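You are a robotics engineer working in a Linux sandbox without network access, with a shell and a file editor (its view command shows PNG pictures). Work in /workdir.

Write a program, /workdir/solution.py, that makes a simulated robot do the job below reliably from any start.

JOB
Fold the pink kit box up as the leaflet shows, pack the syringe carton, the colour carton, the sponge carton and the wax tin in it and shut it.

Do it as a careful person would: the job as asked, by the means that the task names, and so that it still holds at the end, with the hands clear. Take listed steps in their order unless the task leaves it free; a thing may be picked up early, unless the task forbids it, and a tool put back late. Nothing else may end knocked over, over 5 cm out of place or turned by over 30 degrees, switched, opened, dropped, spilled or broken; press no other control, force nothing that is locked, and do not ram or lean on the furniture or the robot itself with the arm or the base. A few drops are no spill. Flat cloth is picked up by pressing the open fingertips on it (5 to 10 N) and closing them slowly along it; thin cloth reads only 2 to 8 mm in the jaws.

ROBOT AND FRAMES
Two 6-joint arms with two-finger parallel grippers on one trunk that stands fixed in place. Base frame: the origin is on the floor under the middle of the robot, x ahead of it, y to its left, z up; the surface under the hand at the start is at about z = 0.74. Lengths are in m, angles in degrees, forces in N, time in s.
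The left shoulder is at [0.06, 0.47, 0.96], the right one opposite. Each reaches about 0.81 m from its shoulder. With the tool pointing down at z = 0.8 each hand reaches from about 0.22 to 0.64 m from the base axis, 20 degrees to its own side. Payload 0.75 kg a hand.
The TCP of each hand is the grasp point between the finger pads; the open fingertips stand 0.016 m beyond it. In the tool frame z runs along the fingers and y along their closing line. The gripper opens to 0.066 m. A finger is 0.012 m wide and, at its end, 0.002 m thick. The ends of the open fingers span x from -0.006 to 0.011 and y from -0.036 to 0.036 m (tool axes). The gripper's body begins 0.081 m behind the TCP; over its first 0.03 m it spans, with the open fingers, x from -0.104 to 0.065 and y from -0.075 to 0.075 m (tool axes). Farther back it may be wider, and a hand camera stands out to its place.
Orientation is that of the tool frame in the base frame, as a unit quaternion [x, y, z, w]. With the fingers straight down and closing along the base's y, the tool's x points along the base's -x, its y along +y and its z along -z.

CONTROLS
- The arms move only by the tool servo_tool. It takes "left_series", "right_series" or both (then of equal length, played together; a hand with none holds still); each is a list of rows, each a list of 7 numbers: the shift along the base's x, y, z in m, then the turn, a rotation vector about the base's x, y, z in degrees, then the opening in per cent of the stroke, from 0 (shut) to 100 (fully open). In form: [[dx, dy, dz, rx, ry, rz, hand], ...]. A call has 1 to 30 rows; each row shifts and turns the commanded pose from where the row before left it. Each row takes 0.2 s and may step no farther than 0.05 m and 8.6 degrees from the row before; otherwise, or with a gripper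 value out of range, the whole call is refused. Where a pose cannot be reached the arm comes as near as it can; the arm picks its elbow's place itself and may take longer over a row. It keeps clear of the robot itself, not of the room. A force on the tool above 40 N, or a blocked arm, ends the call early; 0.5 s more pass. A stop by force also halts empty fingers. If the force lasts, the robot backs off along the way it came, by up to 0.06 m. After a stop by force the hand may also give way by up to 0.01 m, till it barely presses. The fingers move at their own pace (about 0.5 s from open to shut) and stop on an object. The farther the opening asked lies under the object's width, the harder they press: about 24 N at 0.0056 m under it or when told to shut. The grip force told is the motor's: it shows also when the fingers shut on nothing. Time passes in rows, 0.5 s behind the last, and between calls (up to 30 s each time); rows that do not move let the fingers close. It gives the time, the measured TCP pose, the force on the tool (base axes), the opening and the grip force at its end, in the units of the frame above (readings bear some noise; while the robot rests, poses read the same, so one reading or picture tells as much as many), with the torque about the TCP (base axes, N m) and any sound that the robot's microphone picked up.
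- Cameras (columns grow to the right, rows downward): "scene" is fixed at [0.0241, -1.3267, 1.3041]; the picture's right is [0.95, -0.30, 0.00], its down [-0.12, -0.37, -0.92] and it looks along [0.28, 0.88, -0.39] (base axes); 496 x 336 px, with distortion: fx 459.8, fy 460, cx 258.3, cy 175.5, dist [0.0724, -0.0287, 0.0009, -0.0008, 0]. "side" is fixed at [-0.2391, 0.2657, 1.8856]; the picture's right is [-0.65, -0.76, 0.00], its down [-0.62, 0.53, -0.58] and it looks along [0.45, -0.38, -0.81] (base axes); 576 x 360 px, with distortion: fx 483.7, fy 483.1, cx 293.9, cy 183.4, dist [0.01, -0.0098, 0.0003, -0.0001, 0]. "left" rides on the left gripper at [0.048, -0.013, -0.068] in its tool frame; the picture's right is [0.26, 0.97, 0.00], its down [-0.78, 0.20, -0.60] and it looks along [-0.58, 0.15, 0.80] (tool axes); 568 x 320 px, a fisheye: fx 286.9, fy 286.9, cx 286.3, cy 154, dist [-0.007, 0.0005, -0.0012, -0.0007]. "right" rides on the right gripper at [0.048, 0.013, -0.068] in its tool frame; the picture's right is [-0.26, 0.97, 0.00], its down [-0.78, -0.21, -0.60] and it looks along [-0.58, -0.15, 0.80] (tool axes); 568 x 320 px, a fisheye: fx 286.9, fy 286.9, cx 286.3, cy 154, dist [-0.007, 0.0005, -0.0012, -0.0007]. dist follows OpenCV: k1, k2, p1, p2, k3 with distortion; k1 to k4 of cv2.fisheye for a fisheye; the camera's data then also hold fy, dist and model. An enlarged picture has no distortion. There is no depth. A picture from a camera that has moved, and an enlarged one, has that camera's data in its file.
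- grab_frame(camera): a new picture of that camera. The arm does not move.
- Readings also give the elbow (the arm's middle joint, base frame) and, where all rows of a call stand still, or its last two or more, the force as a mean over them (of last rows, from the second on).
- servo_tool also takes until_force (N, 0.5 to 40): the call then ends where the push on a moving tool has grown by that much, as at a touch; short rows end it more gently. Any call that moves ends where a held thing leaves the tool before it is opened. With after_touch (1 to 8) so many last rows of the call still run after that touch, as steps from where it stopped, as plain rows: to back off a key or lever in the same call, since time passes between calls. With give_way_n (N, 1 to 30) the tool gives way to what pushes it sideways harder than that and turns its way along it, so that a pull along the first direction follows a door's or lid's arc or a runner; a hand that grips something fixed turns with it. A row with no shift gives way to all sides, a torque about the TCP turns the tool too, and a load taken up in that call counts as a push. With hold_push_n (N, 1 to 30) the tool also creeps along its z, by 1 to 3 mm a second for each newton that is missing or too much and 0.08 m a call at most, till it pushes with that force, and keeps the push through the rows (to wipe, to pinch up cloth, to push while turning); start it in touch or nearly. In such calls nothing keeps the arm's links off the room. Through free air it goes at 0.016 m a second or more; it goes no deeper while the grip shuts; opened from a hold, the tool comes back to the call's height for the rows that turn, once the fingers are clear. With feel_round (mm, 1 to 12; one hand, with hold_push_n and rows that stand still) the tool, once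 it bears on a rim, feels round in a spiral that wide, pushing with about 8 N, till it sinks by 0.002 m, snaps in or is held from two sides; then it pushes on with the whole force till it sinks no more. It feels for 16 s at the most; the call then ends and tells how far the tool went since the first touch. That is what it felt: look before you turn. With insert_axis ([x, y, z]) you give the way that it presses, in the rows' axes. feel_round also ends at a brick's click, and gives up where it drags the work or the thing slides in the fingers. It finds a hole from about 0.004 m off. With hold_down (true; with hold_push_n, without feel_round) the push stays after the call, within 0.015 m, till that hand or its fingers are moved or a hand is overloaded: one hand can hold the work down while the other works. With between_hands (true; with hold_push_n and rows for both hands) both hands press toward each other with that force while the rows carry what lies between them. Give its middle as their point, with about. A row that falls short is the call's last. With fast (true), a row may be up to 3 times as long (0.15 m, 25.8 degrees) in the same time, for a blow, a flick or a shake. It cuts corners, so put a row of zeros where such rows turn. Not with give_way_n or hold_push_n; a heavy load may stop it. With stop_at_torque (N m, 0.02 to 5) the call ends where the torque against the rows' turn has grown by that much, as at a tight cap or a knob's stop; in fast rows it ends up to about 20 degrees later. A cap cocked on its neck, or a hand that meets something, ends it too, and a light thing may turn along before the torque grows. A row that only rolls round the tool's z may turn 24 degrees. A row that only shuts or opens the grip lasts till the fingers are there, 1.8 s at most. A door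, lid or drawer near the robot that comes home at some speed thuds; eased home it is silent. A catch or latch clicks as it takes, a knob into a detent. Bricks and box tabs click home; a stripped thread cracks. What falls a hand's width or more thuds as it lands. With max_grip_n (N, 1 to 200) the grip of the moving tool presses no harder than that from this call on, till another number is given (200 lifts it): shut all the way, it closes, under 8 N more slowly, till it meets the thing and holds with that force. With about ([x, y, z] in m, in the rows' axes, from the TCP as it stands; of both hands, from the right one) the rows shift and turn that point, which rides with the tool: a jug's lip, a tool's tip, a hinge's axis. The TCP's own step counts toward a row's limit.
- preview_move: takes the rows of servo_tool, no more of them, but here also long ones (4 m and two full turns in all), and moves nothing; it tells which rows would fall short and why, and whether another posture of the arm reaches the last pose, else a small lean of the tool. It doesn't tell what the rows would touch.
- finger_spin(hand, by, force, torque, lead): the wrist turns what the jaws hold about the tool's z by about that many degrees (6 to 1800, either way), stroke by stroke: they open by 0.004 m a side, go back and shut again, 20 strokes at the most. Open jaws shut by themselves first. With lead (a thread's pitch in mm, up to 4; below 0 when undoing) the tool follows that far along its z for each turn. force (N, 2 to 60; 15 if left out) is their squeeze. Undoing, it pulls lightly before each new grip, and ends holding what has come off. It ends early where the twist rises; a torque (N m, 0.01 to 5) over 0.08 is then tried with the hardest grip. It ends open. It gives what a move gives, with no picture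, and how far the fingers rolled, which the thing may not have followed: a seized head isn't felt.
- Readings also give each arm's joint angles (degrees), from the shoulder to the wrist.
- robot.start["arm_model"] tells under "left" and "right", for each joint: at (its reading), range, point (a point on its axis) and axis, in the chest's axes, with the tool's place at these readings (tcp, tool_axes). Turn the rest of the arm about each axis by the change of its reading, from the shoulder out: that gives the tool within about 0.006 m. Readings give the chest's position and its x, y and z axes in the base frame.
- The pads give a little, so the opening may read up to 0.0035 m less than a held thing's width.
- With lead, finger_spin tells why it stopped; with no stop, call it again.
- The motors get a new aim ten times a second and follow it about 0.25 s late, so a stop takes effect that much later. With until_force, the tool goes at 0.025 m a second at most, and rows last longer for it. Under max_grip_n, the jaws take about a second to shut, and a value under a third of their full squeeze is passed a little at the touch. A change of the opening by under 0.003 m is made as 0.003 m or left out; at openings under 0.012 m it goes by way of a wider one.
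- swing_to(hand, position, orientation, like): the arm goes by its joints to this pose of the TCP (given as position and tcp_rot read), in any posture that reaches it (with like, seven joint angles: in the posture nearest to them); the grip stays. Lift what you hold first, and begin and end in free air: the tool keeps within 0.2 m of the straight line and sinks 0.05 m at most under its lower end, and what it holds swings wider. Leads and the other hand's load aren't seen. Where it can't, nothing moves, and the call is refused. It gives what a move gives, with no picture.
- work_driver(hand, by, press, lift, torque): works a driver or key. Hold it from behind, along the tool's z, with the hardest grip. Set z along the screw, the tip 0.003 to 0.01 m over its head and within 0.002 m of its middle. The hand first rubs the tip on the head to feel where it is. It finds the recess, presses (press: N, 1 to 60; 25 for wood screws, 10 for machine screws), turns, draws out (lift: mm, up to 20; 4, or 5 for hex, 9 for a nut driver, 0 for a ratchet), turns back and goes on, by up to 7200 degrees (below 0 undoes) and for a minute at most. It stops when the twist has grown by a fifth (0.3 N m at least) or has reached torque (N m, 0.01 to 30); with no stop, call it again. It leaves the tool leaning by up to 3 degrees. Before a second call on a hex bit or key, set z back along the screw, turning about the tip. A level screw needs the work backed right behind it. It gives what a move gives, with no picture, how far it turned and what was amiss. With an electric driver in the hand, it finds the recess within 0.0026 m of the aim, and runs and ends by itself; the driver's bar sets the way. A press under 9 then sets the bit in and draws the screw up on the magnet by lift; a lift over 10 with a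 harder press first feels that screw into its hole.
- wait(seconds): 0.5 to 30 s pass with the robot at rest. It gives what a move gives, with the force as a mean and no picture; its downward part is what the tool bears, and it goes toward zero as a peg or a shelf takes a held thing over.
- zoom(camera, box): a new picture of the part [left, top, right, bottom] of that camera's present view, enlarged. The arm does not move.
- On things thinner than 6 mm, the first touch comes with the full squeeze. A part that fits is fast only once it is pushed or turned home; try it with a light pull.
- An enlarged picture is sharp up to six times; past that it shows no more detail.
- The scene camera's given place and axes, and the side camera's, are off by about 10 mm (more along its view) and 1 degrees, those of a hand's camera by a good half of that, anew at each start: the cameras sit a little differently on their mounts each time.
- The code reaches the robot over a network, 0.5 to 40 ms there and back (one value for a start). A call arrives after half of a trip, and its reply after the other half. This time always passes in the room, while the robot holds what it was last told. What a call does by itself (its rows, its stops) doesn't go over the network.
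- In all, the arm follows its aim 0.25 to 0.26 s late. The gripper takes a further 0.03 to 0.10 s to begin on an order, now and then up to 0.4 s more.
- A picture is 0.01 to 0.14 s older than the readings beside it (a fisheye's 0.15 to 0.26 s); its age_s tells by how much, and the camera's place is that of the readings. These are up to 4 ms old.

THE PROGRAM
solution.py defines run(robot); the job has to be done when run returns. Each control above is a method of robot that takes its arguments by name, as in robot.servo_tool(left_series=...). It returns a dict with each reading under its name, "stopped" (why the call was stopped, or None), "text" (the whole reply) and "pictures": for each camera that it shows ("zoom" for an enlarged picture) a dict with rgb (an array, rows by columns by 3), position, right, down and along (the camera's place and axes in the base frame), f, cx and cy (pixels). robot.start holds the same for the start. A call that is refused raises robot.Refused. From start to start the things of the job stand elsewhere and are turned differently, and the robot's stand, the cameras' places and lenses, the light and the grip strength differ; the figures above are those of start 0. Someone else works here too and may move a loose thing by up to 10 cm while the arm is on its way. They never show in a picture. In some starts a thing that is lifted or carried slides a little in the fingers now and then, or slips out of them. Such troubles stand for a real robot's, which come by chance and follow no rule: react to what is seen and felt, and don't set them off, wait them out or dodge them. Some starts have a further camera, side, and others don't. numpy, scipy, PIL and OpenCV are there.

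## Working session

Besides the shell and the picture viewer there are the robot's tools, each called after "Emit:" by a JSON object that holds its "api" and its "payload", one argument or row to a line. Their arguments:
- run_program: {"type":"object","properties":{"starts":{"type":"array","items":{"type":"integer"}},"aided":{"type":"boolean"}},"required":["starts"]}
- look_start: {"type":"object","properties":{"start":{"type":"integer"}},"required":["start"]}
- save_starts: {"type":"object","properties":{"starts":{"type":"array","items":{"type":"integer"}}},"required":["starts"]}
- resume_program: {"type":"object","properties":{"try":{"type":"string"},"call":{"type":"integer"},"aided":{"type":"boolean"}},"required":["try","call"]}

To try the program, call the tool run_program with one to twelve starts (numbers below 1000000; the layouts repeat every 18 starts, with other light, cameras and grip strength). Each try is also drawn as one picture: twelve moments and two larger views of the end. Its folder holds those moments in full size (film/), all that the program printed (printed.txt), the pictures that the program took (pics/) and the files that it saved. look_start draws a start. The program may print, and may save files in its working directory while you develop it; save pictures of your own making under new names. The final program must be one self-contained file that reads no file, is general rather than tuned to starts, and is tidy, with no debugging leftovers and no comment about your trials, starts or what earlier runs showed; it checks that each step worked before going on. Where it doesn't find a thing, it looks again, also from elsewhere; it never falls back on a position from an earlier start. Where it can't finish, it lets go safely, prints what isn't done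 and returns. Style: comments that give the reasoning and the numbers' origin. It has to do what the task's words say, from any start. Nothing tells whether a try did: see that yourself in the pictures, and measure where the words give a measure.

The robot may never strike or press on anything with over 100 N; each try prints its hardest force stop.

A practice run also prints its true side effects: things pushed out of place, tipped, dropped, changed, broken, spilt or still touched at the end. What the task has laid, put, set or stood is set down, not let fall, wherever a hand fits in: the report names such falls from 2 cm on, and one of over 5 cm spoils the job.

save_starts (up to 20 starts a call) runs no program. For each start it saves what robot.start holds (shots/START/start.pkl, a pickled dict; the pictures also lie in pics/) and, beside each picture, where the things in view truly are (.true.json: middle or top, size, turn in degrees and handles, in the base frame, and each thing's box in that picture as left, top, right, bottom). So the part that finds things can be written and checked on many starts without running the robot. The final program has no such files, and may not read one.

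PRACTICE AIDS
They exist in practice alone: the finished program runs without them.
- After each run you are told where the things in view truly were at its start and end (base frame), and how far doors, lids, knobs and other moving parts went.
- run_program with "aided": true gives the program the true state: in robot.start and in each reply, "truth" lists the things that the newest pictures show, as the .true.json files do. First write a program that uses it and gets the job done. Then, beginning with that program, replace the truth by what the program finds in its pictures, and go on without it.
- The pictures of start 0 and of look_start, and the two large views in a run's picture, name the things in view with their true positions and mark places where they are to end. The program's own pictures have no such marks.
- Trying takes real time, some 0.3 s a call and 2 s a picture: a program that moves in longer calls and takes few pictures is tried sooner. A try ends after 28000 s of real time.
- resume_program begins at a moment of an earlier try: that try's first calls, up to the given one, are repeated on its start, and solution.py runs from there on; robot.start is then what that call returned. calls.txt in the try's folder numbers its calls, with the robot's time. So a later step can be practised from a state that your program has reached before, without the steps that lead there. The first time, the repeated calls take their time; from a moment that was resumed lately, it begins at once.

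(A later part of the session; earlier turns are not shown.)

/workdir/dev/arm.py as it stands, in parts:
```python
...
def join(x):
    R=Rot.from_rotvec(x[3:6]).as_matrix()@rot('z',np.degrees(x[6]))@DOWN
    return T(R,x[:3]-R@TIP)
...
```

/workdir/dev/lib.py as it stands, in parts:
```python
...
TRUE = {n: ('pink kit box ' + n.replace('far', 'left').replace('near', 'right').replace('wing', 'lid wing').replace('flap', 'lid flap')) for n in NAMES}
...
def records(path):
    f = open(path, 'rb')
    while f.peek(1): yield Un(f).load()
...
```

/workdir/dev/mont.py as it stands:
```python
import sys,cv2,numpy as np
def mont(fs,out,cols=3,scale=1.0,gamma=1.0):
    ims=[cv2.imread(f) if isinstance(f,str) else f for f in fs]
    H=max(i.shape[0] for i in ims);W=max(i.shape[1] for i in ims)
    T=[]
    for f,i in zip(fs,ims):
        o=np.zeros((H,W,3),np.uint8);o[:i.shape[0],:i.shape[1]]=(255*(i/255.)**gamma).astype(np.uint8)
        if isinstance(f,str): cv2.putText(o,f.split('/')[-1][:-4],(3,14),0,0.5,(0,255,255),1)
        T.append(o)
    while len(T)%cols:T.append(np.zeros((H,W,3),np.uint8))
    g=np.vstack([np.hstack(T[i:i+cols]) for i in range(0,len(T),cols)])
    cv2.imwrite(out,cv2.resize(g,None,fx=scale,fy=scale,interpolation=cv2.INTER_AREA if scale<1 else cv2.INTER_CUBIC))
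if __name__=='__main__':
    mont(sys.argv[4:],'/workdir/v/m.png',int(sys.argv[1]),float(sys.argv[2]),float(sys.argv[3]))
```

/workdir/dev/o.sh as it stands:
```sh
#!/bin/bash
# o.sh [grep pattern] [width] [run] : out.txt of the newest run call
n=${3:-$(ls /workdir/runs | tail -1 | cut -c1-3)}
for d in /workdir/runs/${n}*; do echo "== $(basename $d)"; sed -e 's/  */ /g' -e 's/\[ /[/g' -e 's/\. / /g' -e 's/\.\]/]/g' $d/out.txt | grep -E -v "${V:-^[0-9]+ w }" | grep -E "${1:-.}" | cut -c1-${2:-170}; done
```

```bash
cd /workdir/dev; cat tl.py; cat > t_s.py <<'E'
from tl import *
import sys
for run in sys.argv[1:]:
    last=None; out=[]
    for r in records('/workdir/runs/%s/data.pkl'%run):
        if r[0]!='update': continue
        T=r[4]
        v=tuple(None if TRUE[n] not in T else round(T[TRUE[n]]['now']) for n in ('far side','near side','far front ear','near front ear','far back ear','near back ear'))
        if v[0] is None or v[1] is None: continue
        if v[:2]!=last and max(v[:2])>70: out.append('%d:%d/%d'%(r[1],v[0],v[1]))
        last=v[:2]
    print(run,' '.join(out))
E
PYTHONPATH=.:$PYTHONPATH python3 t_s.py 075_start{1,2,3,5,8}; grep -h 'STEP [345]' ../runs/075_start{1,3,8}/out.txt
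```

```text
from lib import *
from mont import mont
import glob
def load(p):return Un(open(glob.glob('/workdir/runs/'+p)[0],'rb')).load()
075_start1 269:83/0 306:87/0 318:86/0 334:86/12 355:86/26 374:86/44 390:86/79 402:86/78 417:86/84 428:86/83 446:86/88 457:86/87 480:86/79 494:80/79 520:80/82 537:78/82 626:90/90
075_start2 301:76/0 313:75/0 331:78/0 350:84/0 383:84/17 400:84/36 419:84/58 436:84/81 451:84/80 468:83/88 484:83/86 506:83/82 522:78/82 548:78/81 565:70/81 614:68/81 663:54/81 728:51/81
075_start3 201:82/0 218:88/0 230:87/0 246:87/18 264:87/37 281:87/60 293:88/60 311:88/83 323:88/82 339:88/88 351:88/86 375:88/78 390:81/78 417:81/82 432:82/82 485:81/82 518:91/91 768:91/90
075_start5 169:84/0 183:86/0 200:85/0 217:85/17 233:85/36 251:85/61 289:85/82 300:85/81 318:85/88 330:85/86 352:85/81 366:79/81 392:79/83 407:54/83 443:54/82 471:27/82
075_start8 155:82/0 184:88/0 196:87/0 213:87/17 232:87/29 250:87/50 268:87/81 280:87/80 294:87/85 310:87/88 345:87/86 367:87/80 383:81/80 409:81/82 425:82/82 520:91/91
446 STEP 3 fold_ears t=1122 cpu=49
541 STEP 4 raise_front t=1422 cpu=58
594 STEP 5 roll_front t=1591 cpu=60
339 STEP 3 fold_ears t=856 cpu=29
436 STEP 4 raise_front t=1157 cpu=38
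487 STEP 5 roll_front t=1328 cpu=40
310 STEP 3 fold_ears t=850 cpu=28
427 STEP 4 raise_front t=1192 cpu=38
482 STEP 5 roll_front t=1363 cpu=40
```

```bash
cd /workdir/dev; cat mont.py | head -20; ls ../runs/075_start5/pics | sed -n '60,100p' | tr '\n' ' '; ls ../runs/075_start5/; sed -n '394,408p' ../runs/075_start5/calls.txt | cut -c1-200
```

```text
import sys,cv2,numpy as np
def mont(fs,out,cols=3,scale=1.0,gamma=1.0):
    ims=[cv2.imread(f) if isinstance(f,str) else f for f in fs]
    H=max(i.shape[0] for i in ims);W=max(i.shape[1] for i in ims)
    T=[]
    for f,i in zip(fs,ims):
        o=np.zeros((H,W,3),np.uint8);o[:i.shape[0],:i.shape[1]]=(255*(i/255.)**gamma).astype(np.uint8)
        if isinstance(f,str): cv2.putText(o,f.split('/')[-1][:-4],(3,14),0,0.5,(0,255,255),1)
        T.append(o)
    while len(T)%cols:T.append(np.zeros((H,W,3),np.uint8))
    g=np.vstack([np.hstack(T[i:i+cols]) for i in range(0,len(T),cols)])
    cv2.imwrite(out,cv2.resize(g,None,fx=scale,fy=scale,interpolation=cv2.INTER_AREA if scale<1 else cv2.INTER_CUBIC))
if __name__=='__main__':
    mont(sys.argv[4:],'/workdir/v/m.png',int(sys.argv[1]),float(sys.argv[2]),float(sys.argv[3]))
124_right.png 141_right.json 141_right.png 144_right.json 144_right.png 160_right.json 160_right.png 162_right.json 162_right.png 165_right.json 165_right.png 182_right.json 182_right.png 184_right.json 184_right.png 202_right.json 202_right.png 204_right.json 204_right.png 218_right.json 218_right.png 220_right.json 220_right.png 236_right.json 236_right.png 238_right.json 238_right.png 255_right.json 255_right.png 257_right.json 257_right.png 272_right.json 272_right.png 274_right.json 274_right.png 291_right.json 291_right.png 294_left.json 294_left.png 296_left.json 296_left.png calls.txt
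data.pkl
film
film.png
out.txt
pics
printed.txt
s1.pkl
s2.pkl
s3.pkl
solution.py
sx.pkl
t413.pkl
t477.pkl
t562.pkl
t627.pkl
394 1057.1 s grab_frame
395 1061.5 s servo_tool
396 1061.5 s grab_frame
397 1063.6 s servo_tool
398 1065.2 s servo_tool
399 1066.7 s servo_tool
400 1068.2 s servo_tool
401 1071.4 s servo_tool
402 1074.1 s servo_tool
403 1104.7 s wait
404 1107.5 s servo_tool
405 1109.2 s servo_tool
406 1113.5 s servo_tool
407 1113.5 s grab_frame
408 1118.6 s servo_tool
```

```bash
cd /workdir; cat src/g_mover.py
```

```text
# ------------------------------------------------------------------------------------ moving things

# What the flat blank and the low fingers round it take up of the table: half width, v from, v to.
WORK_AREA = np.array([(155, -320, 165), (105, -320, 195), (50, -320, 245)])
BOX_AREA = np.array([(150, -320, 105)])  # the same once the front wall is up
ITEM_GRIP = 8  # N: ample for things of some tens of grams, and gentle on light cartons


def beyond_area(area, B, P):
    """How far points P (world) lie outside an area round the box at pose(s) B; the least of them."""
    u, v, _ = np.moveaxis(apply(inv(B)[..., None, :, :], P), -1, 0)
    return np.min([np.max([abs(u) - half, low - v, v - high], 0) for half, low, high in area], 0).min(-1)


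def between(A, B, count):
    """Poses on the table, evenly from A to B."""
    a, b = ([*M[:2, 3], heading(M[:, 0])] for M in (A, B))
    return planar(*np.linspace(a, b, count).T)


class Mover(Bench):
    """Moves the things and the box to where the arms can work on them."""

    def __init__(self, robot):
        super().__init__(robot)
        self.site = None  # where the box is to be for the work that needs both arms
        self.carried = None  # the arguments of bring() that would put the held item back

    # ---- things

    def grasps(self, item, packing=False):
        """Tool poses in the item's frame, the width that each grips, and how awkward each is."""
        slack = (0, 25, -25, 45, -45) if item.size[0] > 100 and not packing else (0,)
        grips = item.grips if item.round or not packing else item.grips[:1]
        leans, rolls = ((0, 10, -10), (0,)) if packing else ((0, 15, -15, 30, -30, 42, -42), (0, 13, -13))
        poses, widths, costs = [], [], []
        for grip, flip, lean, roll, along in itertools.product(grips, (0, 180), leans, rolls, slack):
            width = item.size[1] if item.round or grip else item.size[0]
            R = rot(Z, grip + flip - 90) @ rot(X, roll) @ rot(Y, lean) @ DOWN
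            # The fingertips end 5 mm above the table, the last 16 mm of the pads round the middle.
            tip = (along, 0, 5 + (width / 2 + 6) * np.sin(np.radians(abs(roll)))) + 8 * R[:, 2] * (1, 1, 0)
            M = frame(R, tip - R @ TIP)
            if apply(M, HULL[HULL[:, 2] < -60])[:, 2].min() > 28:
                poses.append(M)
                widths.append(width)
                costs.append(abs(lean) * 0.4 + abs(roll) * 1.2 + abs(along) * 0.3 + (width > 50) * 5)
        return np.array(poses), np.array(widths), np.array(costs)

    def clear_of_others(self, item, P):
        """How far points (..., n, 3) are from the other things and from the box; the least of them."""
        spare = [np.full(P.shape[:-1], 100.0)]
        for thing in self.items:
            if thing is not item:
                spare.append((abs(apply(inv(thing.pose), P)[..., :2]) - thing.size[:2] / 2).max(-1))
        corners = self.box.corners
        area = [(abs(corners[:, 0]).max(), corners[:, 1].min(), corners[:, 1].max())]
        return np.minimum(np.min(spare, (0, -1)), beyond_area(area, self.box.pose, P[..., None, :]).min(-1) + 6)

    def grasp_room(self, arm, item, M, width):
        """Room for the arm, and for its open fingers beside the item, at world poses M."""
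        fingers = grid([-8, 14], [-1, 1], [8]).reshape(-1, 3)
        fingers = fingers * np.stack(np.broadcast_arrays(1, np.minimum(width + 16, OPEN) / 2 + 7, 1), -1)[..., None, :]
        spare = self.clear_of_others(item, apply(M[..., None, :, :], fingers))
        return np.minimum(np.minimum(arm.room(M), arm.room(shift(0, 0, 70) @ M)), 2 * spare)

    def best_grasp(self, arm, item, packing=False):
        """(pose in the item's frame, width) of the arm's best grasp, or None."""
        G, widths, costs = self.grasps(item, packing)
        room = self.grasp_room(arm, item, item.pose @ G, widths)
        k = np.argmax(np.minimum(room, 12) - costs - 1000 * (room < 0))
        return (G[k], widths[k]) if room[k] >= 0 else None

    def free_spot(self, arm, item, grasp, width, keep_free):
        """Where the arm best sets the item down: out of the way and handy for the left hand, or
        failing that nearer to the left arm. Returns None if there is no such place.
        """
        places = grid(np.arange(200, 640, 12), np.arange(-120, 400, 12), np.arange(0, 360, 30)).reshape(-1, 3)
        places = places[norm(places[:, :2] - SHOULDER['left'][:2], axis=1) < 620]
        B = planar(*places.T)
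        rim = apply(B[:, None], item.rim)
        # Other things are kept far enough off for a finger to fit between.
        spare = np.minimum(self.table.room(rim).min(-1) - 10, self.clear_of_others(item, rim) - 24)
        B, rim, spare = B[spare > 0], rim[spare > 0], spare[spare > 0]
        spare = np.minimum(spare, self.grasp_room(arm, item, B @ grasp, width))
        G, widths, costs = self.grasps(item, True)
        handy = self.grasp_room(self.left, item, B[:, None] @ G[costs < 9], widths[costs < 9]).max(-1) - 4
        away = np.min([beyond_area(area, M, rim) for area, M in keep_free], 0)
        # Things go as far out of the way as they can without taking the room of those to follow.
        score = (np.minimum(spare, 8) + np.minimum(handy, 8) + np.minimum(away, 15) + 100 * (away > 0) * (handy > 0)
                 - 0.01 * norm(B[:, :2, 3] - item.pose[:2, 3], axis=1) - 1000 * (spare < 0))
        if len(B) == 0 or score.max() < -500:
            return None
        return B[score.argmax()]

    def pick(self, arm, item, grasp, width):
        """Takes the item, unless a last look shows that it has been moved. Tells if it is held."""
        opening = min(width + 16, OPEN)
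        self.park(self.other(arm))
        self.fly(arm, shift(0, 0, 50) @ item.pose @ grasp, OPEN)
        before = item.pose
        if not self.sight(item, [arm.look()], 6.5) or norm(item.pose[:2, 3] - before[:2, 3]) > 12:
            return False
        # The outline does not tell a thing's ends apart, nor the tin's turn.
        turned = 0 if item.round else wrap(heading(item.pose[:, 0]) - heading(before[:, 0]), 180)
        item.pose = planar(*item.pose[:2, 3], heading(before[:, 0]) + turned)
        M = item.pose @ grasp
        if abs(turned) > 15 or arm.room(M) < -4:
            return False
        arm.reach(shift(0, 0, 22) @ M, opening, within=1.5)
        arm.reach(M, step=8)
        arm.grip(0, ITEM_GRIP, rows=9)
        if abs(arm.width - width + 1) < 6:
            self.carried = (arm, item, grasp, width, item.pose)
            return True
        self.let_go(arm, opening)
        return False

    def let_go(self, arm, opening):
        arm.grip(opening, rows=3)
        self.carried = None
        arm.reach(shift(0, 0, 60) @ arm.pose, step=12)

    def bring(self, arm, item, grasp, width, target, height):
        """Carries the held item with its underside at a height, and sets it down at the target."""
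        M = target @ grasp
        over = [shift(0, 0, height + apply(grasp, TIP)[2] - apply(P, TIP)[2]) @ P for P in (arm.goal, M)]
        for poses, step in ((over[:1], 10), (over[1:], 15), ([shift(0, 0, 9) @ M], 8)):
            arm.slipped_at = apply(poses[0], TIP)
            arm.reach(poses, within=1.5, step=step, turn=5)
            if abs(arm.width - width + 1) > 7:
                item.pose = planar(*arm.slipped_at[:2], 0)
                self.let_go(arm, OPEN)
                return False
        arm.move([M] * 3, step=3)
        item.pose = planar(*target[:2, 3], heading(target[:, 0]))
        self.let_go(arm, min(width + 10, OPEN))
        return True

    def stow(self, item, keep_free):
        """Gets an item out of the areas given, to where the left hand can take it for packing."""
        def done():
            rim = apply(item.pose, item.rim)
            return (min(beyond_area(area, M, rim) for area, M in keep_free) > -4
                    and self.best_grasp(self.left, item, True))

        for _ in range(7):
            if done():
                return
            self.find(item)
            for arm in self.rig.arms if not done() else ():
                grasp = self.best_grasp(arm, item)
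                spot = grasp and self.free_spot(arm, item, *grasp, keep_free)
                if spot is not None and norm(untwist(inv(spot) @ item.pose)) > 15:
                    height = 32 + (self.box.top if self.box.top > 10 else 0)
                    if self.pick(arm, item, *grasp):
                        self.bring(arm, item, *grasp, spot, height)
                    self.find(item)
                    break
            else:
                break
        if not done():
            raise Trouble('the %s could not be put out of the way' % item.name)

    def make_way(self, area, poses):
        """Stows every loose thing that lies in the area round any of these poses of the box."""
        keep_free = [(area, M) for M in poses] + [(WORK_AREA if self.box['wall top'] < 70 else BOX_AREA, self.site)]
        for item in sorted(self.items, key=lambda item: norm(item.pose[:3, 3] - SHOULDER['left'])):
            if not item.packed:
                self.stow(item, keep_free)

    # ---- the box

    def work(self, arm, poses, opening=None, push=None, **options):
        """Arm.move with poses and force in the box frame."""
        B = self.box.pose
        return arm.move(B @ np.asarray(poses), opening, None if push is None else B[:3, :3] @ push, **options)

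    def hover(self, arm, M, opening):
        """Goes to a pose of the box frame and looks; if the box has been moved, goes after it."""
        for _ in range(3):
            before = self.box.pose
            self.fly(arm, before @ M, opening)
            if not self.box.update(arm.look()):
                self.observe(arm)
                if norm(untwist(inv(before) @ self.box.pose)) < 4:
                    return self.fly(arm, self.box.pose @ M, opening)
            elif norm(untwist(inv(before) @ self.box.pose)) < 8:
                return None
            if arm.room(self.box.pose @ M) < 0:
                break
        raise Trouble('the box is not where it was')

    def press(self, arm, pose_at, force, lean=0, sideways=NO_PUSH):
        """Sets the fingertips down on flat card, pose_at(height of the tips), and keeps them pressed.

        The aim first goes as far under the card as the soft arm needs for that force; the robot's
        own control, which pushes along the fingers, then only has to trim it.
        """
        arm.reach(self.box.pose @ pose_at(8), within=1.5)
        self.work(arm, [pose_at(z) for z in (5.5, CARD, CARD, CARD, CARD)], push=sideways - (force - 1) * Z)
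        self.work(arm, [pose_at(CARD)] * 4, **holding(force, lean))

    def unload(self, arm):
        """Takes the force off until the tips have just left the card."""
        M, pressed = arm.goal, apply(arm.pose, TIP)[2]
        for rise in range(2, 16, 3):
            arm.move([shift(0, 0, rise) @ M] * 3, push=NO_PUSH)
            if apply(arm.pose, TIP)[2] > pressed + 0.7:
                break
        arm.trust = 0

    def release(self, arm):
        """Opens the jaws about the fingertip that bears the load. Opened under load, they would
        drive that tip into the card, where it sticks fast.
        """
        self.unload(arm)
        was, clear = arm.width, shift(0, 0, 3) @ arm.goal
        arm.move([clear] * 2)
        widths = np.linspace(was, OPEN, int((OPEN - was) / 5) + 2)[1:]
        arm.move([clear @ shift(0, -arm.finger * (w - was) / 2, 0) for w in widths], widths, max_grip_n=200)
        arm.finger = 0

    def lift_off(self, arm, height=70):
        """Takes the force off before moving away: a pressed tip would drag the card along."""
        self.unload(arm)
        arm.finger = 0
        arm.reach(shift(0, 0, height) @ arm.pose)

    def room_at(self, B, needs):
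        """The least room, with the box at pose(s) B, for it and for (arm, pose, force) in its frame."""
        corners = apply(B[..., None, :, :], self.box.corners)
        spare = [self.rig.leaflet.distance(corners).min(-1) - 10, corners[..., 0].min(-1) - 110,
                 self.table.room(apply(B[..., None, :, :], grid([-75, 75], [-200, 70], [0]).reshape(-1, 3))).min(-1) - 5]
        return np.min(spare + [arm.room(B @ M, B[..., :3, :3] @ push) for arm, M, push in needs], 0)

    def best_place(self, needs, near, yaws=tuple(range(-20, 21, 4))):
        """The box's pose with the most room, up to 18 mm, and of those the nearest to a given one."""
        places = grid(np.arange(280, 480, 10), np.arange(-300, 100, 10), yaws).reshape(-1, 3)
        B = planar(*places.T)
        room = self.room_at(B, needs)
        way = norm((places - (*near[:2, 3], heading(near[:, 0]))) * (1, 1, 4), axis=1)
        k = np.argmax(np.minimum(room, 18) - 0.08 * way - 100 * (room < 0))
        if room[k] < -3:
            raise Trouble('there is no place for the box at which the arms can do the next step')
        return B[k]

    def ensure(self, needs):
        """Moves the box, and things in its way, until it lies where these poses can be taken."""
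        area = WORK_AREA if self.box['wall top'] < 70 else BOX_AREA
        for attempt in range(6):
            box = self.box
            if self.room_at(box.pose, needs) > (0 if attempt < 3 else -5):
                return self.make_way(area, [box.pose])
            if max(box['near side'], box['far side']) > 65:
                target = self.best_place(needs, between(box.pose, self.site, 4)[2])
                move = self.carry
            else:
                target = self.best_place(needs, box.pose, [heading(box.pose[:, 0])])
                move = self.drag
            self.make_way(area, between(box.pose, target, 5))
            move(target)
        raise Trouble('the box could not be moved to where the arms can work on it')

    def _best_hold(self, holds, target):
        """Of (cost, arm, pose, force), the one with room for the longest part of the way."""
        way = between(self.box.pose, target, 7)
        rooms = np.array([np.minimum.accumulate(arm.room(way @ M, push)) for _, arm, M, push in holds])
        k = np.argmax(100 * (rooms > 0).sum(1) + np.clip(rooms[:, -1], 0, 15) - [hold[0] for hold in holds])
        if rooms[k, 1] <= 0:
            raise Trouble('neither arm can move the box')
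        return holds[k][1], holds[k][2], way[(rooms[k] > 0).sum() - 1]

    def drag(self, target):
        """Slides the flat blank under two pressed fingertips: card grips them better than the table."""
        down = -14 * Z
        arm, M, target = self._best_hold(
            [(abs(v + 60) / 10 + lean / 5, arm, hand((0, v, 0), 0, lean, 180), down)
             for arm in self.rig.arms for v in (-60, 0, -150, 60) for lean in (0, 25)], target)
        self.park(self.other(arm))
        self.hover(arm, shift(0, 0, 60) @ M, OPEN)
        self.press(arm, lambda z: shift(0, 0, z) @ M, 13)
        way = (target @ M - self.box.pose @ M)[:3, 3]
        arm.move([arm.goal] * 2, push=down + 6 * way / (norm(way) + 1e-9))
        arm.move(target @ shift(0, 0, CARD) @ M, step=5, **holding(12))
        self.lift_off(arm)
        self.box.pose = target
        self.observe(arm)

    def carry(self, target):
        """Slides and turns the box by a raised side, held by its faces 20 mm below its top."""
        holds = []
        for name, s in (('near side', -1), ('far side', 1)):
            if self.box[name] > 65:
                for arm, v, yaw in itertools.product(self.rig.arms, (0, -40, 40), (90, -90)):
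                    tip = self.box.points(name, (s * 118, v, CARD / 2))
                    holds.append((abs(v) / 8, arm, hand(tip, yaw, s * (90 - self.box[name])), NO_PUSH))
        arm, M, target = self._best_hold(holds, target)
        self.park(self.other(arm))
        self.hover(arm, M @ shift(0, 0, -70), OPEN)
        arm.reach(self.box.pose @ M @ shift(0, 0, -30), 36)
        arm.reach(self.box.pose @ M, within=2, step=12)
        arm.grip(0, 16, rows=7)
        arm.reach(between(self.box.pose, target, 3)[1:] @ shift(0, 0, 2) @ M, step=10, turn=3)
        arm.reach(target @ M, within=2)
        self.box.pose = target
        arm.grip(30, rows=3)
        arm.reach(target @ M @ shift(0, 0, -50), step=15)
        self.observe(arm)


def holding(force, lean=0):
    """Options under which the robot keeps a downward force, also after the call."""
    return {'hold_push_n': float(force * np.cos(np.radians(lean))), 'hold_down': True}
```

```bash
cd /workdir; sed -n 1,90p src/i_lid.py; sed -n 1,125p src/d_things.py; cd dev; ./o.sh . 150 075_start3 | awk '/STEP 7/{f=1} f' | grep -v ' see ' | head -20
```

```text
# ----------------------------------------------------------------------------- packing and shutting

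def on_lid(wall, lid, along, off=CARD / 2):
    """(v, z) of a point at a distance from the lid's crease, `off` outside the middle of its card."""
    return ((76.6, CARD / 2) + 47 * unit(wall) + along * unit(wall + lid) + off * unit(wall + lid - 90)) * (-1, 1)


LID = 143.3  # from its crease to the flap's


def flap_grip(lift, flap, along=19):
    """The right hand on the flap, the lid lifted by an angle; the back wall's crease takes most."""
    at = on_lid(0.8 * lift, 0.2 * lift, LID, 0) + along * unit(lift + flap) * (-1, 1)
    return hand((0, *at), 0, min(45, lift + flap - 90), 90)


def lid_scoop(point, lean, opening=OPEN):
    """The right hand behind the lid, with its lower fingertip at (v, z)."""
    return hand((0, *point), 0, lean, -90, -1, opening)


def straddle(total, along, over=0, opening=36, dip=46):
    """The left hand astride the flap's crease, the lid being `total` degrees from flat.

    The upper fingertip is on the lid; the lower one lies `dip` degrees under the lid's plane.
    """
    return hand((0, *on_lid(86, total - 86, along, CARD / 2 + over)), 0, dip + total - 180, 90, -1, opening)


RIM_PIN = hand((0, 74.5, 50), 0, 45, 90)        # on top of the front wall
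BACK_STOP = hand((0, -84, 34), -90, 35, -90)    # both fingertips just behind the back wall
# Rows of back wall, lid, where the fingertip touches the lid, the hand's lean and its opening. The
# tip moves outward: sliding inward, it would fold the lid before the wall and crush the back ears.
# The lid's end and the flap lie between the jaws, and nearer than 110 mm they would jam there.
RAISING = ((12, 6, 121, 62, OPEN), (25, 12, 121, 65, OPEN), (45, 14, 122, 65, OPEN), (65, 15, 124, 65, OPEN),
           (80, 15, 126, 62, OPEN), (92, 16, 127, 58, OPEN))
CURLING = ((90, 30, 126, 55, OPEN), (89, 48, 120, 50, 30), (88, 62, 105, 45, 0))
HANDOVER = (87, 70, 90, 43, 0)


def lid_push(wall, lid, along, lean, opening, gap=0):
    return lid_scoop(on_lid(wall, lid, along, CARD / 2 + gap), lean, opening)


class Packer(Folder):
    """Packs the things, and shuts the lid as the leaflet's last two steps show."""

    def pack_needs(self):
        return [(self.left, hand((*item.slot[:2], z), item.slot[2]), NO_PUSH)
                for item in self.items for z in (8, 75)]

    def lid_needs(self):
        left, right = self.left, self.right
        return [(right, M, NO_PUSH) for M in (flap_grip(0, 60), flap_grip(40, 60), lid_scoop((-300, 7), 60),
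                                              lid_push(*RAISING[-1]), lid_push(*HANDOVER), BACK_STOP)] + [
            (left, RIM_PIN, -12 * Z), (left, straddle(157, 140, 40), NO_PUSH),
            (left, straddle(180, 122, 0, 55, 0), -8 * Z)]

    def in_box(self, item):
        """Whether its outline lies within the walls, give or take the 4 mm that a sighting errs."""
        u, v, _ = apply(inv(self.box.pose) @ item.pose, item.rim).T
        return abs(u).max() < 94 and -79 < v.min() and v.max() < 72

    def inspect_box(self, items):
        """Looks into the box from two sides, and notes which of these items lie in it."""
        unseen = list(items)
        for _, M in zip(range(3), self.viewpoints(self.left, self.box.pose[:3, 3], 280)):
            self.fly(self.left, M, OPEN)
            view = self.left.look()
            self.box.update(view)
            # Pink reflections spoil the colours in there, so the outlines fit less well.
            unseen = [item for item in unseen if not self.sight(item, [view], 7)]
            if not unseen:
                break
        for item in items:
            item.packed = item not in unseen and self.in_box(item)
        for item in unseen:
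            self.find(item)
            item.packed = self.in_box(item)

    def pack(self):
        """Sets each thing down in its slot, and sees that it lies there."""
        box, left = self.box, self.left
        for _ in range(12):
            item = next((item for item in self.items if not item.packed), None)
            if item is None:
                return
            self.ensure(self.pack_needs() + self.lid_needs())
            self.park(self.right)
            self.observe(left)
# ------------------------------------------------------------------- the other things on the table

class Item:
    """One of the four things to pack, told from the others by its colour and its size."""

    def __init__(self, name, size, hue, saturation, slot, grips):
        self.name, self.size, self.hue, self.saturation = name, np.array(size, float), hue, saturation
        self.slot, self.grips = slot, grips
        self.round = size[0] == size[1]
        self.pose = None  # of the middle of its underside, x along its length
        self.packed = False
        corners = self.outline()
        self.rim = corners if self.round else np.concatenate(np.linspace(corners, np.roll(corners, 1, 0), 5)[1:])

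    def outline(self, size=None):
        """Its corners on the table, in its own frame."""
        a, b, _ = (self.size if size is None else size) / 2
        if self.round:
            return np.c_[a * unit(np.arange(0, 360, 15)), np.zeros(24)]
        return np.array([(a, b, 0), (-a, b, 0), (-a, -b, 0), (a, -b, 0)])

    def sightings(self, view, box, floor=0.0):
        """(misfit in mm, pose) for each patch of its colour, were it the item lying at a height."""
        hue, saturation, value = cv2.split(cv2.cvtColor(view.smooth * view.arm.balance / 255, cv2.COLOR_RGB2HSV))
        mask = np.uint8((abs(wrap(hue - self.hue[0])) < self.hue[1]) & (saturation > self.saturation[0])
                        & (value > 0.14) & ~view.blind)
        _, specks, sizes, _ = cv2.connectedComponentsWithStats(mask)
        rows, columns = np.nonzero(mask & (sizes[specks, cv2.CC_STAT_AREA] > 12))
        eye, rays = view.pose[:3, 3], view.rays(np.c_[columns, rows])
        ground = eye + rays * (floor - eye[2]) / np.minimum(rays[:, 2:], -0.01)
        card = panel_frames(box.angles)
        on_card = np.isfinite(first_hit(card, *(apply(inv(box.pose), P) for P in (eye, ground))))
        keep = (rays[:, 2] < -0.35) & (saturation[rows, columns] > np.take(self.saturation, on_card))
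        # Deep in the box's corners the card is as red as the colour carton, but under half as bright.
        keep &= ~on_card | (value[rows, columns] > 0.5 * np.percentile(np.r_[0, value[rows, columns][keep]], 80))
        rows, columns, ground = rows[keep], columns[keep], ground[keep, :2]
        # A white label covers most of the top, so coloured parts within 44 mm are joined up.
        cells = tuple(np.clip((ground - eye[:2]) / 4 + 300, 0, 599).astype(int).T)
        plan = np.zeros((600, 600), np.uint8)
        plan[cells] = 1
        patches = cv2.connectedComponents(cv2.dilate(plan, np.ones((11, 11))))[1][cells]
        beside_robot = cv2.dilate(np.uint8(view.blind), np.ones((5, 5)))[rows, columns] > 0
        ways, found = unit(np.arange(0, 360, 10)), []
        for k in np.flatnonzero(np.bincount(patches) > 60):
            # The patch's shadow on the table, lit from the lens, must reach as far in each
            # direction as that of the item's bottom and top, unless fingers or a wall hide it there.
            shadow = ground[patches == k] @ ways.T
            extent, outermost = shadow.max(0), shadow.argmax(0)
            beyond = np.c_[ground[patches == k][outermost] + 6 * ways, np.full(len(ways), floor)]
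            behind_wall = first_hit(card, *(apply(inv(box.pose), P) for P in (eye, beyond))) < 1 - 25 / eye[2]
            whole = ~beside_robot[patches == k][outermost] & ~behind_wall
            grow = (eye[2] - floor) / (eye[2] - floor - self.size[2])

            def misfit(x):
                bottom = apply(planar(*x[:3]), self.outline())[:, :2]
                both = np.r_[bottom, eye[:2] + (bottom - eye[:2]) * grow]
                over = extent - (both @ ways.T).max(0) - x[3]
                return np.r_[np.where(whole | (over > 0), over, 0), 3 * x[3]]

            middle = shadow.mean(0)[[0, 9]]
            start = min(([*middle, yaw, 0] for yaw in range(0, 180, 15)), key=lambda x: misfit(x).std())
            best = least_squares(misfit, start, max_nfev=20)
            cut = 1 - whole.mean()
            found.append((np.sqrt((best.fun ** 2).mean()) + 8 * cut, shift(0, 0, floor) @ planar(*best.x[:3])))
        return found


def kit_items():
    """Sizes as measured on pictures. A slot is (u, v, the hand's yaw) in the box; the slots leave
    6 mm or more round each thing, and room for the fingers in this order. Grips are the headings of
    the closing line in the thing's own frame that fit the jaws, the one used for packing first.
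    """
    return [Item('syringe carton', (125, 30, 19), (217, 12), (0.36, 0.36), (0, -49, 0), (90,)),
            Item('colour carton', (72, 42, 19), (354, 10), (0.45, 0.68), (0, 20, -90), (90,)),
            Item('sponge carton', (56, 40, 19), (45, 12), (0.28, 0.35), (50, 10, 0), (0, 90)),
            Item('wax tin', (48, 48, 19), (163, 17), (0.22, 0.22), (-51, 12, 0), (90, 0, 45, 135))]


def white_balance(views, box):
    """Gains that take a camera's colour cast away: the card is then (1, 0.70, 0.80) in hue."""
    card = [np.array([[1, 0.7, 0.8]])]
    for view in views:
        colours, hidden = view.colours_at(apply(box.pose, grid(np.arange(-80, 81, 8), np.arange(-250, 151, 8), [CARD])[:, :, 0]))
        card.append(colours[~hidden] / (colours[~hidden, :1] + 1))
    return np.float32(card[0][0] / np.median(np.concatenate(card), 0))


class Leaflet:
    """The leaning sheet behind the blank, found by triangulating its print."""

    SIZE = (420, 306)  # width, and height along the sheet, measured on pictures

    def __init__(self, views):
        P = self._raised_points(views)
        rng, best = np.random.default_rng(0), np.zeros(len(P), bool)
        for _ in range(400 if len(P) > 3 else 0):
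            a, b, c = P[rng.choice(len(P), 3, replace=False)]
            n = np.cross(b - a, c - a)
            n *= -np.sign(n[0]) / (norm(n) + 1e-9)
            on = abs((P - a) @ n) < 3
            if n[0] < -0.5 and 0.1 < n[2] < 0.8 and on.sum() > best.sum():
                best = on
        if best.sum() < 25:
            raise Trouble('the leaflet was not found')
        P = P[best]
        n = np.linalg.svd(P - P.mean(0), full_matrices=False)[2][2]
        n *= -np.sign(n[0])
        along = np.cross(n, Z) / norm(n[:2])
        up = np.cross(along, n)
        foot = P.mean(0) - up * P[:, 2].mean() / up[2]
        ends = np.sort((P - foot) @ along)[[2, -3]]
        # If only a part of the print was seen, the rest of the sheet may lie to either side.
        self.half = max(self.SIZE[0] - 25 - np.ptp(ends) / 2, np.ptp(ends) / 2 + 20)
        self.pose = frame(np.c_[along, up, n], foot + along * ends.mean())

    @staticmethod
    def _raised_points(views):
        sift, matcher, features, points = cv2.SIFT_create(), cv2.BFMatcher(), [], [np.zeros((0, 3))]
        for view in views:
            keys, looks = sift.detectAndCompute(cv2.cvtColor(view.rgb, cv2.COLOR_RGB2GRAY), np.uint8(~view.blind))
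            if len(keys) > 10:
                features.append((view.pose[:3, 3], view.rays(np.array([k.pt for k in keys])), looks))
        for (a, rays_a, looks_a), (b, rays_b, looks_b) in itertools.combinations(features, 2):
            pairs = [(m.queryIdx, m.trainIdx) for m, second in matcher.knnMatch(looks_a, looks_b, 2)
                     if m.distance < 0.8 * second.distance]
751 STEP 7 pack t=1994 cpu=50
751 best_place [350 30 0] room 18
768 carry [351, 29, 0]
780 pick syr l True at [528 230 42] err [6.5 -5.7 1.5] lean 0 w 29.3 G 7.8
793 bring True [350 -20 0]
804 pick col l True at [415 253 0] err [6 -3.6 -0.5] lean 0 w 41.0 G 7.0
816 bring True [350 49 -90]
824 pick spo l False at [249 350 144] err [8.8 -3.7 0.2] lean 0 w 66.1 G 0.0
833 pick spo l True at [248 352 144] err [8.4 -2.3 -0.5] lean 10 w 54.7 G 7.2
848 bring True [400 39 90]
852 best_place [340 20 -8] room 18
914 pick spo l True at [403 38 90] err [4.3 -3.5 -0.3] lean 0 w 39.1 G 7.4
927 bring True [416 156 0]
932 TROUBLE Trouble('the syringe carton could not be put out of the way') stow<make_way<ensure<pack<attempt
936 best_place [340 20 -8] room 18
965 TROUBLE Trouble('the syringe carton could not be put out of the way') stow<make_way<ensure<pack<attempt
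969 best_place [340 20 -8] room 18
971 TROUBLE Trouble('the syringe carton could not be put out of the way') stow<make_way<ensure<pack<attempt
975 best_place [340 20 -8] room 18
977 TROUBLE Trouble('the syringe carton could not be put out of the way') stow<make_way<ensure<pack<attempt
```

```bash
cd /workdir; sed -n 90,112p src/i_lid.py; cd dev; V=xxx ./o.sh . 150 075_start3 | awk '$1>=833 && $1<=932' | head -40
```

```text
            self.observe(left)
            self.find(item)
            grasp = self.best_grasp(left, item, True)
            if grasp and self.pick(left, item, *grasp):
                u, v, yaw = item.slot
                target = shift(0, 0, CARD) @ planar(u, v, yaw + 90 - heading(grasp[0][:, 1]))
                self.bring(left, item, *grasp, box.pose @ target, box.top + 8)
                self.inspect_box([thing for thing in self.items if thing.packed or thing is item])
        raise Trouble('the %s is not in the box' % item.name)

    @property
    def lid_total(self):
        return self.box['back wall'] + self.box['lid']

    def observe_lid(self, arm, wall, lid, doubt):
        self.box.expect('back wall', wall, doubt)
        self.box.expect('lid', lid, doubt)
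        self.observe(arm, 'lid', within=5)

    def lift_by_flap(self, lift):
        """Lifts the lid until its creases keep its end high enough for a finger to pass under."""
        box, right = self.box, self.right
        start, flap = self.lid_total, box['flap']
833 pick spo l True at [248 352 144] err [8.4 -2.3 -0.5] lean 10 w 54.7 G 7.2
848 bring True [400 39 90]
850 see l FAIL 26/0.50 [350 29 0] err [-26.5 111.3 7.7] wt=90(87)
852 see l ok 259/0.84 [365 -88 -8] err [4.7 -2.4 -0.4] wt=90(87)
852 best_place [340 20 -8] room 18
914 pick spo l True at [403 38 90] err [4.3 -3.5 -0.3] lean 0 w 39.1 G 7.4
927 bring True [416 156 0]
932 TROUBLE Trouble('the syringe carton could not be put out of the way') stow<make_way<ensure<pack<attempt
```

```bash
cd /workdir; sed -n 300,466p src/h_fold.py; sed -n 112,203p src/i_lid.py
```

```text
        self.box.expect('front wall', wall, doubt)
        self.box.expect('wall top', top, top_doubt)
        self.box.expect('inner wall', inner, doubt)
        self.observe(self.left, 'front wall', within=4)

    def crease_inner_wall(self):
        """Bends the inner wall's own crease beforehand, and leaves the front wall half raised.

        Of two fresh creases in a row the first takes all the bend, and the tabs would then strike
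        the base short of their slots. Pressed on the table, the first one is spared.
        """
        box, left = self.box, self.left
        if box['front wall'] < 8:
            # The edge of a flat panel has to be lifted before a finger goes under it.
            self.park(self.right)
            box.expect('inner wall', 0, 0.5)
            self.draw_arc(left, INNER_WALL, 90, 20)
            box.expect('inner wall', 9, 3)
        self.pin(self.right, front_pin(0), 17, 25)
        self.hover(left, scoop_pose(185, 55, 45), OPEN)
        left.finger = 1
        left.reach(box.pose @ scoop_pose(184, 3.5, 45), within=1)
        self.work(left, [scoop_pose(170, 3.5, 45), scoop_pose(160, 7, 45), fork_pose(35, 45, OPEN)], push=(0, -2, 2),
                  step=6)
        widths = np.linspace(OPEN, CARD, 9)[1:]
        self.work(left, [fork_pose(35, 45, width) for width in widths], widths)
        left.finger = 0
        left.grip(0)
        if left.width > 1:
            self.work(left, [fork_pose(20, 55), fork_pose(0, 65)], push=-8 * Z, step=6, turn=4)
            self.work(left, [fork_pose(0, slope) for slope in (80, 95, 112)], turn=4)
            self.rig.wait(20)
            self.work(left, [fork_pose(10, 105), fork_pose(30, 105), fork_pose(55, 108)], push=(0, -3, 2), step=6)
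            self.rig.wait(10)
            self.work(left, [fork_pose(42, 98), fork_pose(28, 88)], push=NO_PUSH, step=6)
            expected = (28, 2, 56)
        else:
            expected = (10, 0, 9)
        left.grip(30, rows=3)
        left.reach(left.pose @ shift(0, 0, -55), step=12)
        self.observe_front(*expected, 12, 2)

    def stand_front_wall(self):
        """Gets the lower finger under the half raised wall, and pushes it 41 mm from its crease."""
        box, left = self.box, self.left
        if not self.right.load.any():
            self.pin(self.right, front_pin(0), 17, 25)
        self.hover(left, scoop_pose(185, 65, 45), OPEN)
        left.finger = 1
        left.reach(box.pose @ scoop_pose(125, 5, 45), step=12)
        way = [scoop_pose(*(FRONT_CREASE + 41 * unit(a) + CARD / 2 * unit(a - 90)), lean)
               for a, lean in ((33, 48), (50, 52), (65, 56), (80, 58), (92, 58))]
        if not self.work(left, way, push=-5 * Y, step=6):
            left.make_up()
            self.rig.wait(25)
        left.trim = np.zeros(3)
        self.work(left, [scoop_pose(100, 36, 55), scoop_pose(118, 32, 52), scoop_pose(180, 82, 50)], push=NO_PUSH,
                  step=10)
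        left.finger = 0
        self.observe_front(48, box['wall top'], box['inner wall'], 10, 2)

    def raise_front(self):
        """Leaflet, step 4."""
        box = self.box
        for _ in range(6):
            creased = box['wall top'] + box['inner wall'] > 35
            if creased and box['front wall'] > 40:
                break
            if not self.right.load.any():
                self.ensure(self.front_needs())
            if creased:
                self.stand_front_wall()
            else:
                self.crease_inner_wall()
        else:
            raise Trouble('the front wall stays at %.0f degrees' % box['front wall'])
        if self.right.load.any():
            self.lift_off(self.right)

    def roll_front(self):
        """Leaflet, step 5: the left hand rolls the inner wall over the ears and pinches it to the
        front wall; the right hand presses on their top until the tabs click into their slots.
        """
        box, left, right = self.box, self.left, self.right
        if self.front_locked():
            return box.lock_front()
        self.ensure(self.front_needs())
        self.park(left)
        self.pin(right, front_pin(ROLL_AT), 17, 25)
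        wall, top, inner = box['front wall'], box['wall top'], box['inner wall']
        rows = [(a, *((b, c) if b + c > top + inner else (top, inner)), *rest)
                for a, b, c, *rest in ROLLING if a > min(wall, 80)]
        M, opening = rolling_pose(wall, top, inner - 18, 37, rows[0][4], 16)
        self.hover(left, shift(0, 0, 50) @ M, OPEN)
        left.finger = -1
        left.reach(box.pose @ M, opening, within=2)
        for row in rows:
            M, opening = rolling_pose(*row[:6])
            if self.work(left, M, [opening - 1.5], (0, *row[6:]), step=6, turn=4):
                raise Trouble('the inner wall jammed')
            left.make_up(0)
        left.finger = 0
        for _ in range(4):
            # The pinch must be low to have leverage, and the jaws only slide down while they are slack.
            self.work(left, [pinch_pose(24)] * 3, 24, -3 * Z)
            for _ in range(4):
                if left.miss[2] < -1.5:
                    left.make_up(3)
            self.work(left, [pinch_pose(w) for w in (20, 16, 12, 10, 10, 10, 10)], [18, 13] + [0] * 5, NO_PUSH)
            if left.width < 10.5:  # three layers of card
                break
        left.goal, left.trim = left.pose, np.zeros(3)
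        left.grip(0, 12)  # eased, so that the inner wall can slide down
        for name, angle in (('front wall', 90), ('wall top', 60), ('inner wall', 120)):
            box.expect(name, angle, 1)
        self.lift_off(right, 40)
        right.reach(box.pose @ hand((-20, -60, 100), 0, 25, -110))
        caught = any(self.press_tabs(v) for v in (0, 1.5, -1.5))
        right.reach(box.pose @ shift(-25, -120, 110) @ WALL_PRESS)
        self.park(right)
        left.grip(30)
        self.lift_off(left)
        self.observe_front(*((90, 88, 92, 3, 3) if caught else (54, 32, 78, 20, 8)))
        if not self.front_locked():
            raise Trouble('the tabs of the inner wall did not catch')
        box.lock_front()

    def press_tabs(self, v):
        """Presses on the ridge of the pinched front wall. Tells whether both tabs clicked."""
        box, right, clicks = self.box, self.right, self.rig.clicks
        right.reach(box.pose @ shift(0, -90, 100) @ WALL_PRESS)
        box.update(right.look())
        # The left forearm passes overhead, so the right hand comes and goes low, over the box.
        low = [shift(0, v - 30, 70) @ WALL_PRESS, shift(0, v, 65) @ WALL_PRESS]
        right.reach(box.pose @ low)
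        right.reach(box.pose @ shift(0, v, 59) @ WALL_PRESS, within=1)
        for z, force in ((54, 6), (53, 12), (52, 18), (51, 23), (50, 26), (49, 29), (48, 31), (48, 33)):
            stopped = self.work(right, [shift(0, v, z) @ WALL_PRESS] * 3, push=-force * Z)
            if force > 20 and not stopped and self.rig.clicks == clicks:
                self.rig.wait(10)  # the creases creep, which saves force: the robot stops at 40 N
            slid_off = apply(right.pose, TIP)[2] < 44
            if stopped or slid_off or self.rig.clicks > clicks + 1:
                break
        if self.rig.clicks > clicks + 1:
            # The slots now hold the inner wall, and without the pinch it goes all the way down.
            box.expect('wall top', 88, 3)
            box.expect('inner wall', 92, 3)
            self.left.grip(30)
            self.work(right, [shift(0, v + 1, 49) @ WALL_PRESS] * 4, push=-28 * Z)
            self.rig.wait(20)
        self.unload(right)
        right.reach([shift(0, 0, 62 - apply(right.pose, TIP)[2]) @ right.pose, box.pose @ low[0]])
        return self.rig.clicks > clicks + 1

    def fold_wings(self):
        """Leaflet, step 6. The wings must pass inside the sides. The flap is left springy: it is
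        its pressure on the front wall that keeps the lid shut.
        """
        for name in ('far wing', 'near wing'):
            self.raise_panel(Compass(name, 39, -205, 90), 91, 97, 170)
        self.raise_panel(Compass('flap', 37.5, 0, 0), 52, 61, 115)


STANDING = Box()
STANDING.angles[[INDEX['near side'], INDEX['far side']]] = 90


        start, flap = self.lid_total, box['flap']
        self.hover(right, flap_grip(start, flap, 80), OPEN)
        right.reach(box.pose @ flap_grip(start, flap, 45), 36)
        right.reach(box.pose @ flap_grip(start, flap), within=2, step=12)
        right.grip(0, 10, rows=7)
        self.work(right, [flap_grip(a, flap) for a in np.linspace(start, lift, 6)[1:]], step=12)
        self.rig.wait(10)
        # Eased back to where the card would hold it, the lid does not spring from the fingers.
        self.work(right, [flap_grip(a, flap) for a in np.linspace(lift, lift / 2, 4)[1:]], step=12)
        right.grip(36, rows=3)
        right.reach(box.pose @ flap_grip(lift / 2, flap, 80))
        self.observe_lid(right, 0.2 * lift, 0.05 * lift, 5)

    def raise_back(self):
        """Leaflet, step 7: the right hand stands the back wall up and curls the lid over the box."""
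        box, left, right = self.box, self.left, self.right
        self.hover(left, shift(0, 0, 50) @ RIM_PIN, OPEN)
        left.reach(box.pose @ shift(0, 0, 5) @ RIM_PIN, 0, within=2)
        self.work(left, [shift(0, 0, z) @ RIM_PIN for z in (2, 0, 0, 0)], push=(0, -1, -12))
        for lift in (42, 50, 58, None):
            end, height = on_lid(box['back wall'], box['lid'], LID)
            if height > 14:
                break
            if lift is None:
                raise Trouble('the lid does not stay off the table')
            self.lift_by_flap(lift)
        rows = [row for row in RAISING + CURLING if row[0] + row[1] > self.lid_total + 5]
        right.finger = -1
        if self.lid_total < 30:
            # The upper finger has to pass over the flap, so the lower one goes in as high as it can.
            z = max(6, height - 12)
            self.hover(right, lid_scoop((-300, z + 60), 60), OPEN)
            right.reach(box.pose @ lid_scoop((-290, z), 60), within=2)
            self.work(right, [lid_scoop((end + 3, z), 60), lid_scoop((end + 16, z + 7), 60)], step=6)
        else:
            behind = (box['back wall'], box['lid'], *(rows or CURLING[-1:])[0][2:])
            right.travel(box.pose @ lid_push(*behind, 45), box.top + 35, behind[-1])
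            right.reach(box.pose @ lid_push(*behind, 8))
        for row in rows:
            if self.work(right, lid_push(*row), [row[-1]], step=10):
                raise Trouble('the lid jammed')
            if row == RAISING[-1]:
                self.rig.wait(15)  # for the back wall's crease to take its set
        self.lift_off(left, 5)
        left.reach(box.pose @ np.array([shift(0, 60, 25) @ RIM_PIN, hand((0, 140, 130), 0, 30, 90)]), 36)
        self.work(right, [lid_push(*HANDOVER)] * 3, 0, step=4)
        right.finger = 0
        box.expect('back wall', HANDOVER[0], 2.5)
        box.expect('lid', HANDOVER[1], 5)

    def tuck_flap(self):
        """Leaflet, step 8: the left hand holds the flap bent in while it lowers the lid, then lets
        it spring against the front wall. The right hand keeps the box from sliding away.
        """
        box, left, right = self.box, self.left, self.right
        left.reach(box.pose @ straddle(self.lid_total, 150, 40), OPEN)
        box.expect('flap', box['flap'], 5)
        if not box.update(left.look()) or not 140 < self.lid_total < 168:
            raise Trouble('the lid does not stand over the box')
        total = self.lid_total
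        left.finger = -1
        left.reach(box.pose @ straddle(total, 140, 25), 36)
        left.reach(box.pose @ straddle(total, 134, 6), within=1.5)
        self.work(left, straddle(total + 1, 132), push=-2 * Z, step=3)
        right.reach([shift(0, 0, 30) @ right.pose, box.pose @ shift(0, -46, 56) @ BACK_STOP])
        right.reach(box.pose @ shift(0, -14, 0) @ BACK_STOP, 50)
        right.reach(box.pose @ BACK_STOP, within=1.5)
        for angle, along, force in ((total, 122, 2), (total, 112, 4), (total, 106, 5), (163, 106, 5), (169, 106, 4)):
            self.work(left, straddle(max(angle, total), along), push=(0, -force, -2), step=3)
        # The lower finger leaves over the front wall as the jaws open and the hand comes upright.
        self.work(left, [straddle(170, 112, 0, 40, 35), straddle(171, 120, 0, 55, 15)], [40, 55], -3 * Z, step=3)
        for angle in (175, 178, 180):
            self.work(left, straddle(angle, 122, 0, 55, 0), push=-Z, step=3)
        for _ in range(3):
            if left.miss[2] < -1:
                left.make_up(3)
        self.rig.wait(30)
        self.lift_off(left)
        right.reach(box.pose @ np.array([shift(0, -15, 0) @ BACK_STOP, shift(0, -50, 70) @ BACK_STOP]))
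        self.park(right)
        box.expect('flap', 87, 3)
        self.observe_lid(left, 87, 90, 6)

    def shut_lid(self):
        if self.lid_total < 175:
            self.ensure(self.lid_needs())
            self.raise_back()
            self.tuck_flap()
        if self.lid_total < 175:
            raise Trouble('the lid stands open by %.0f degrees' % (180 - self.lid_total))
```

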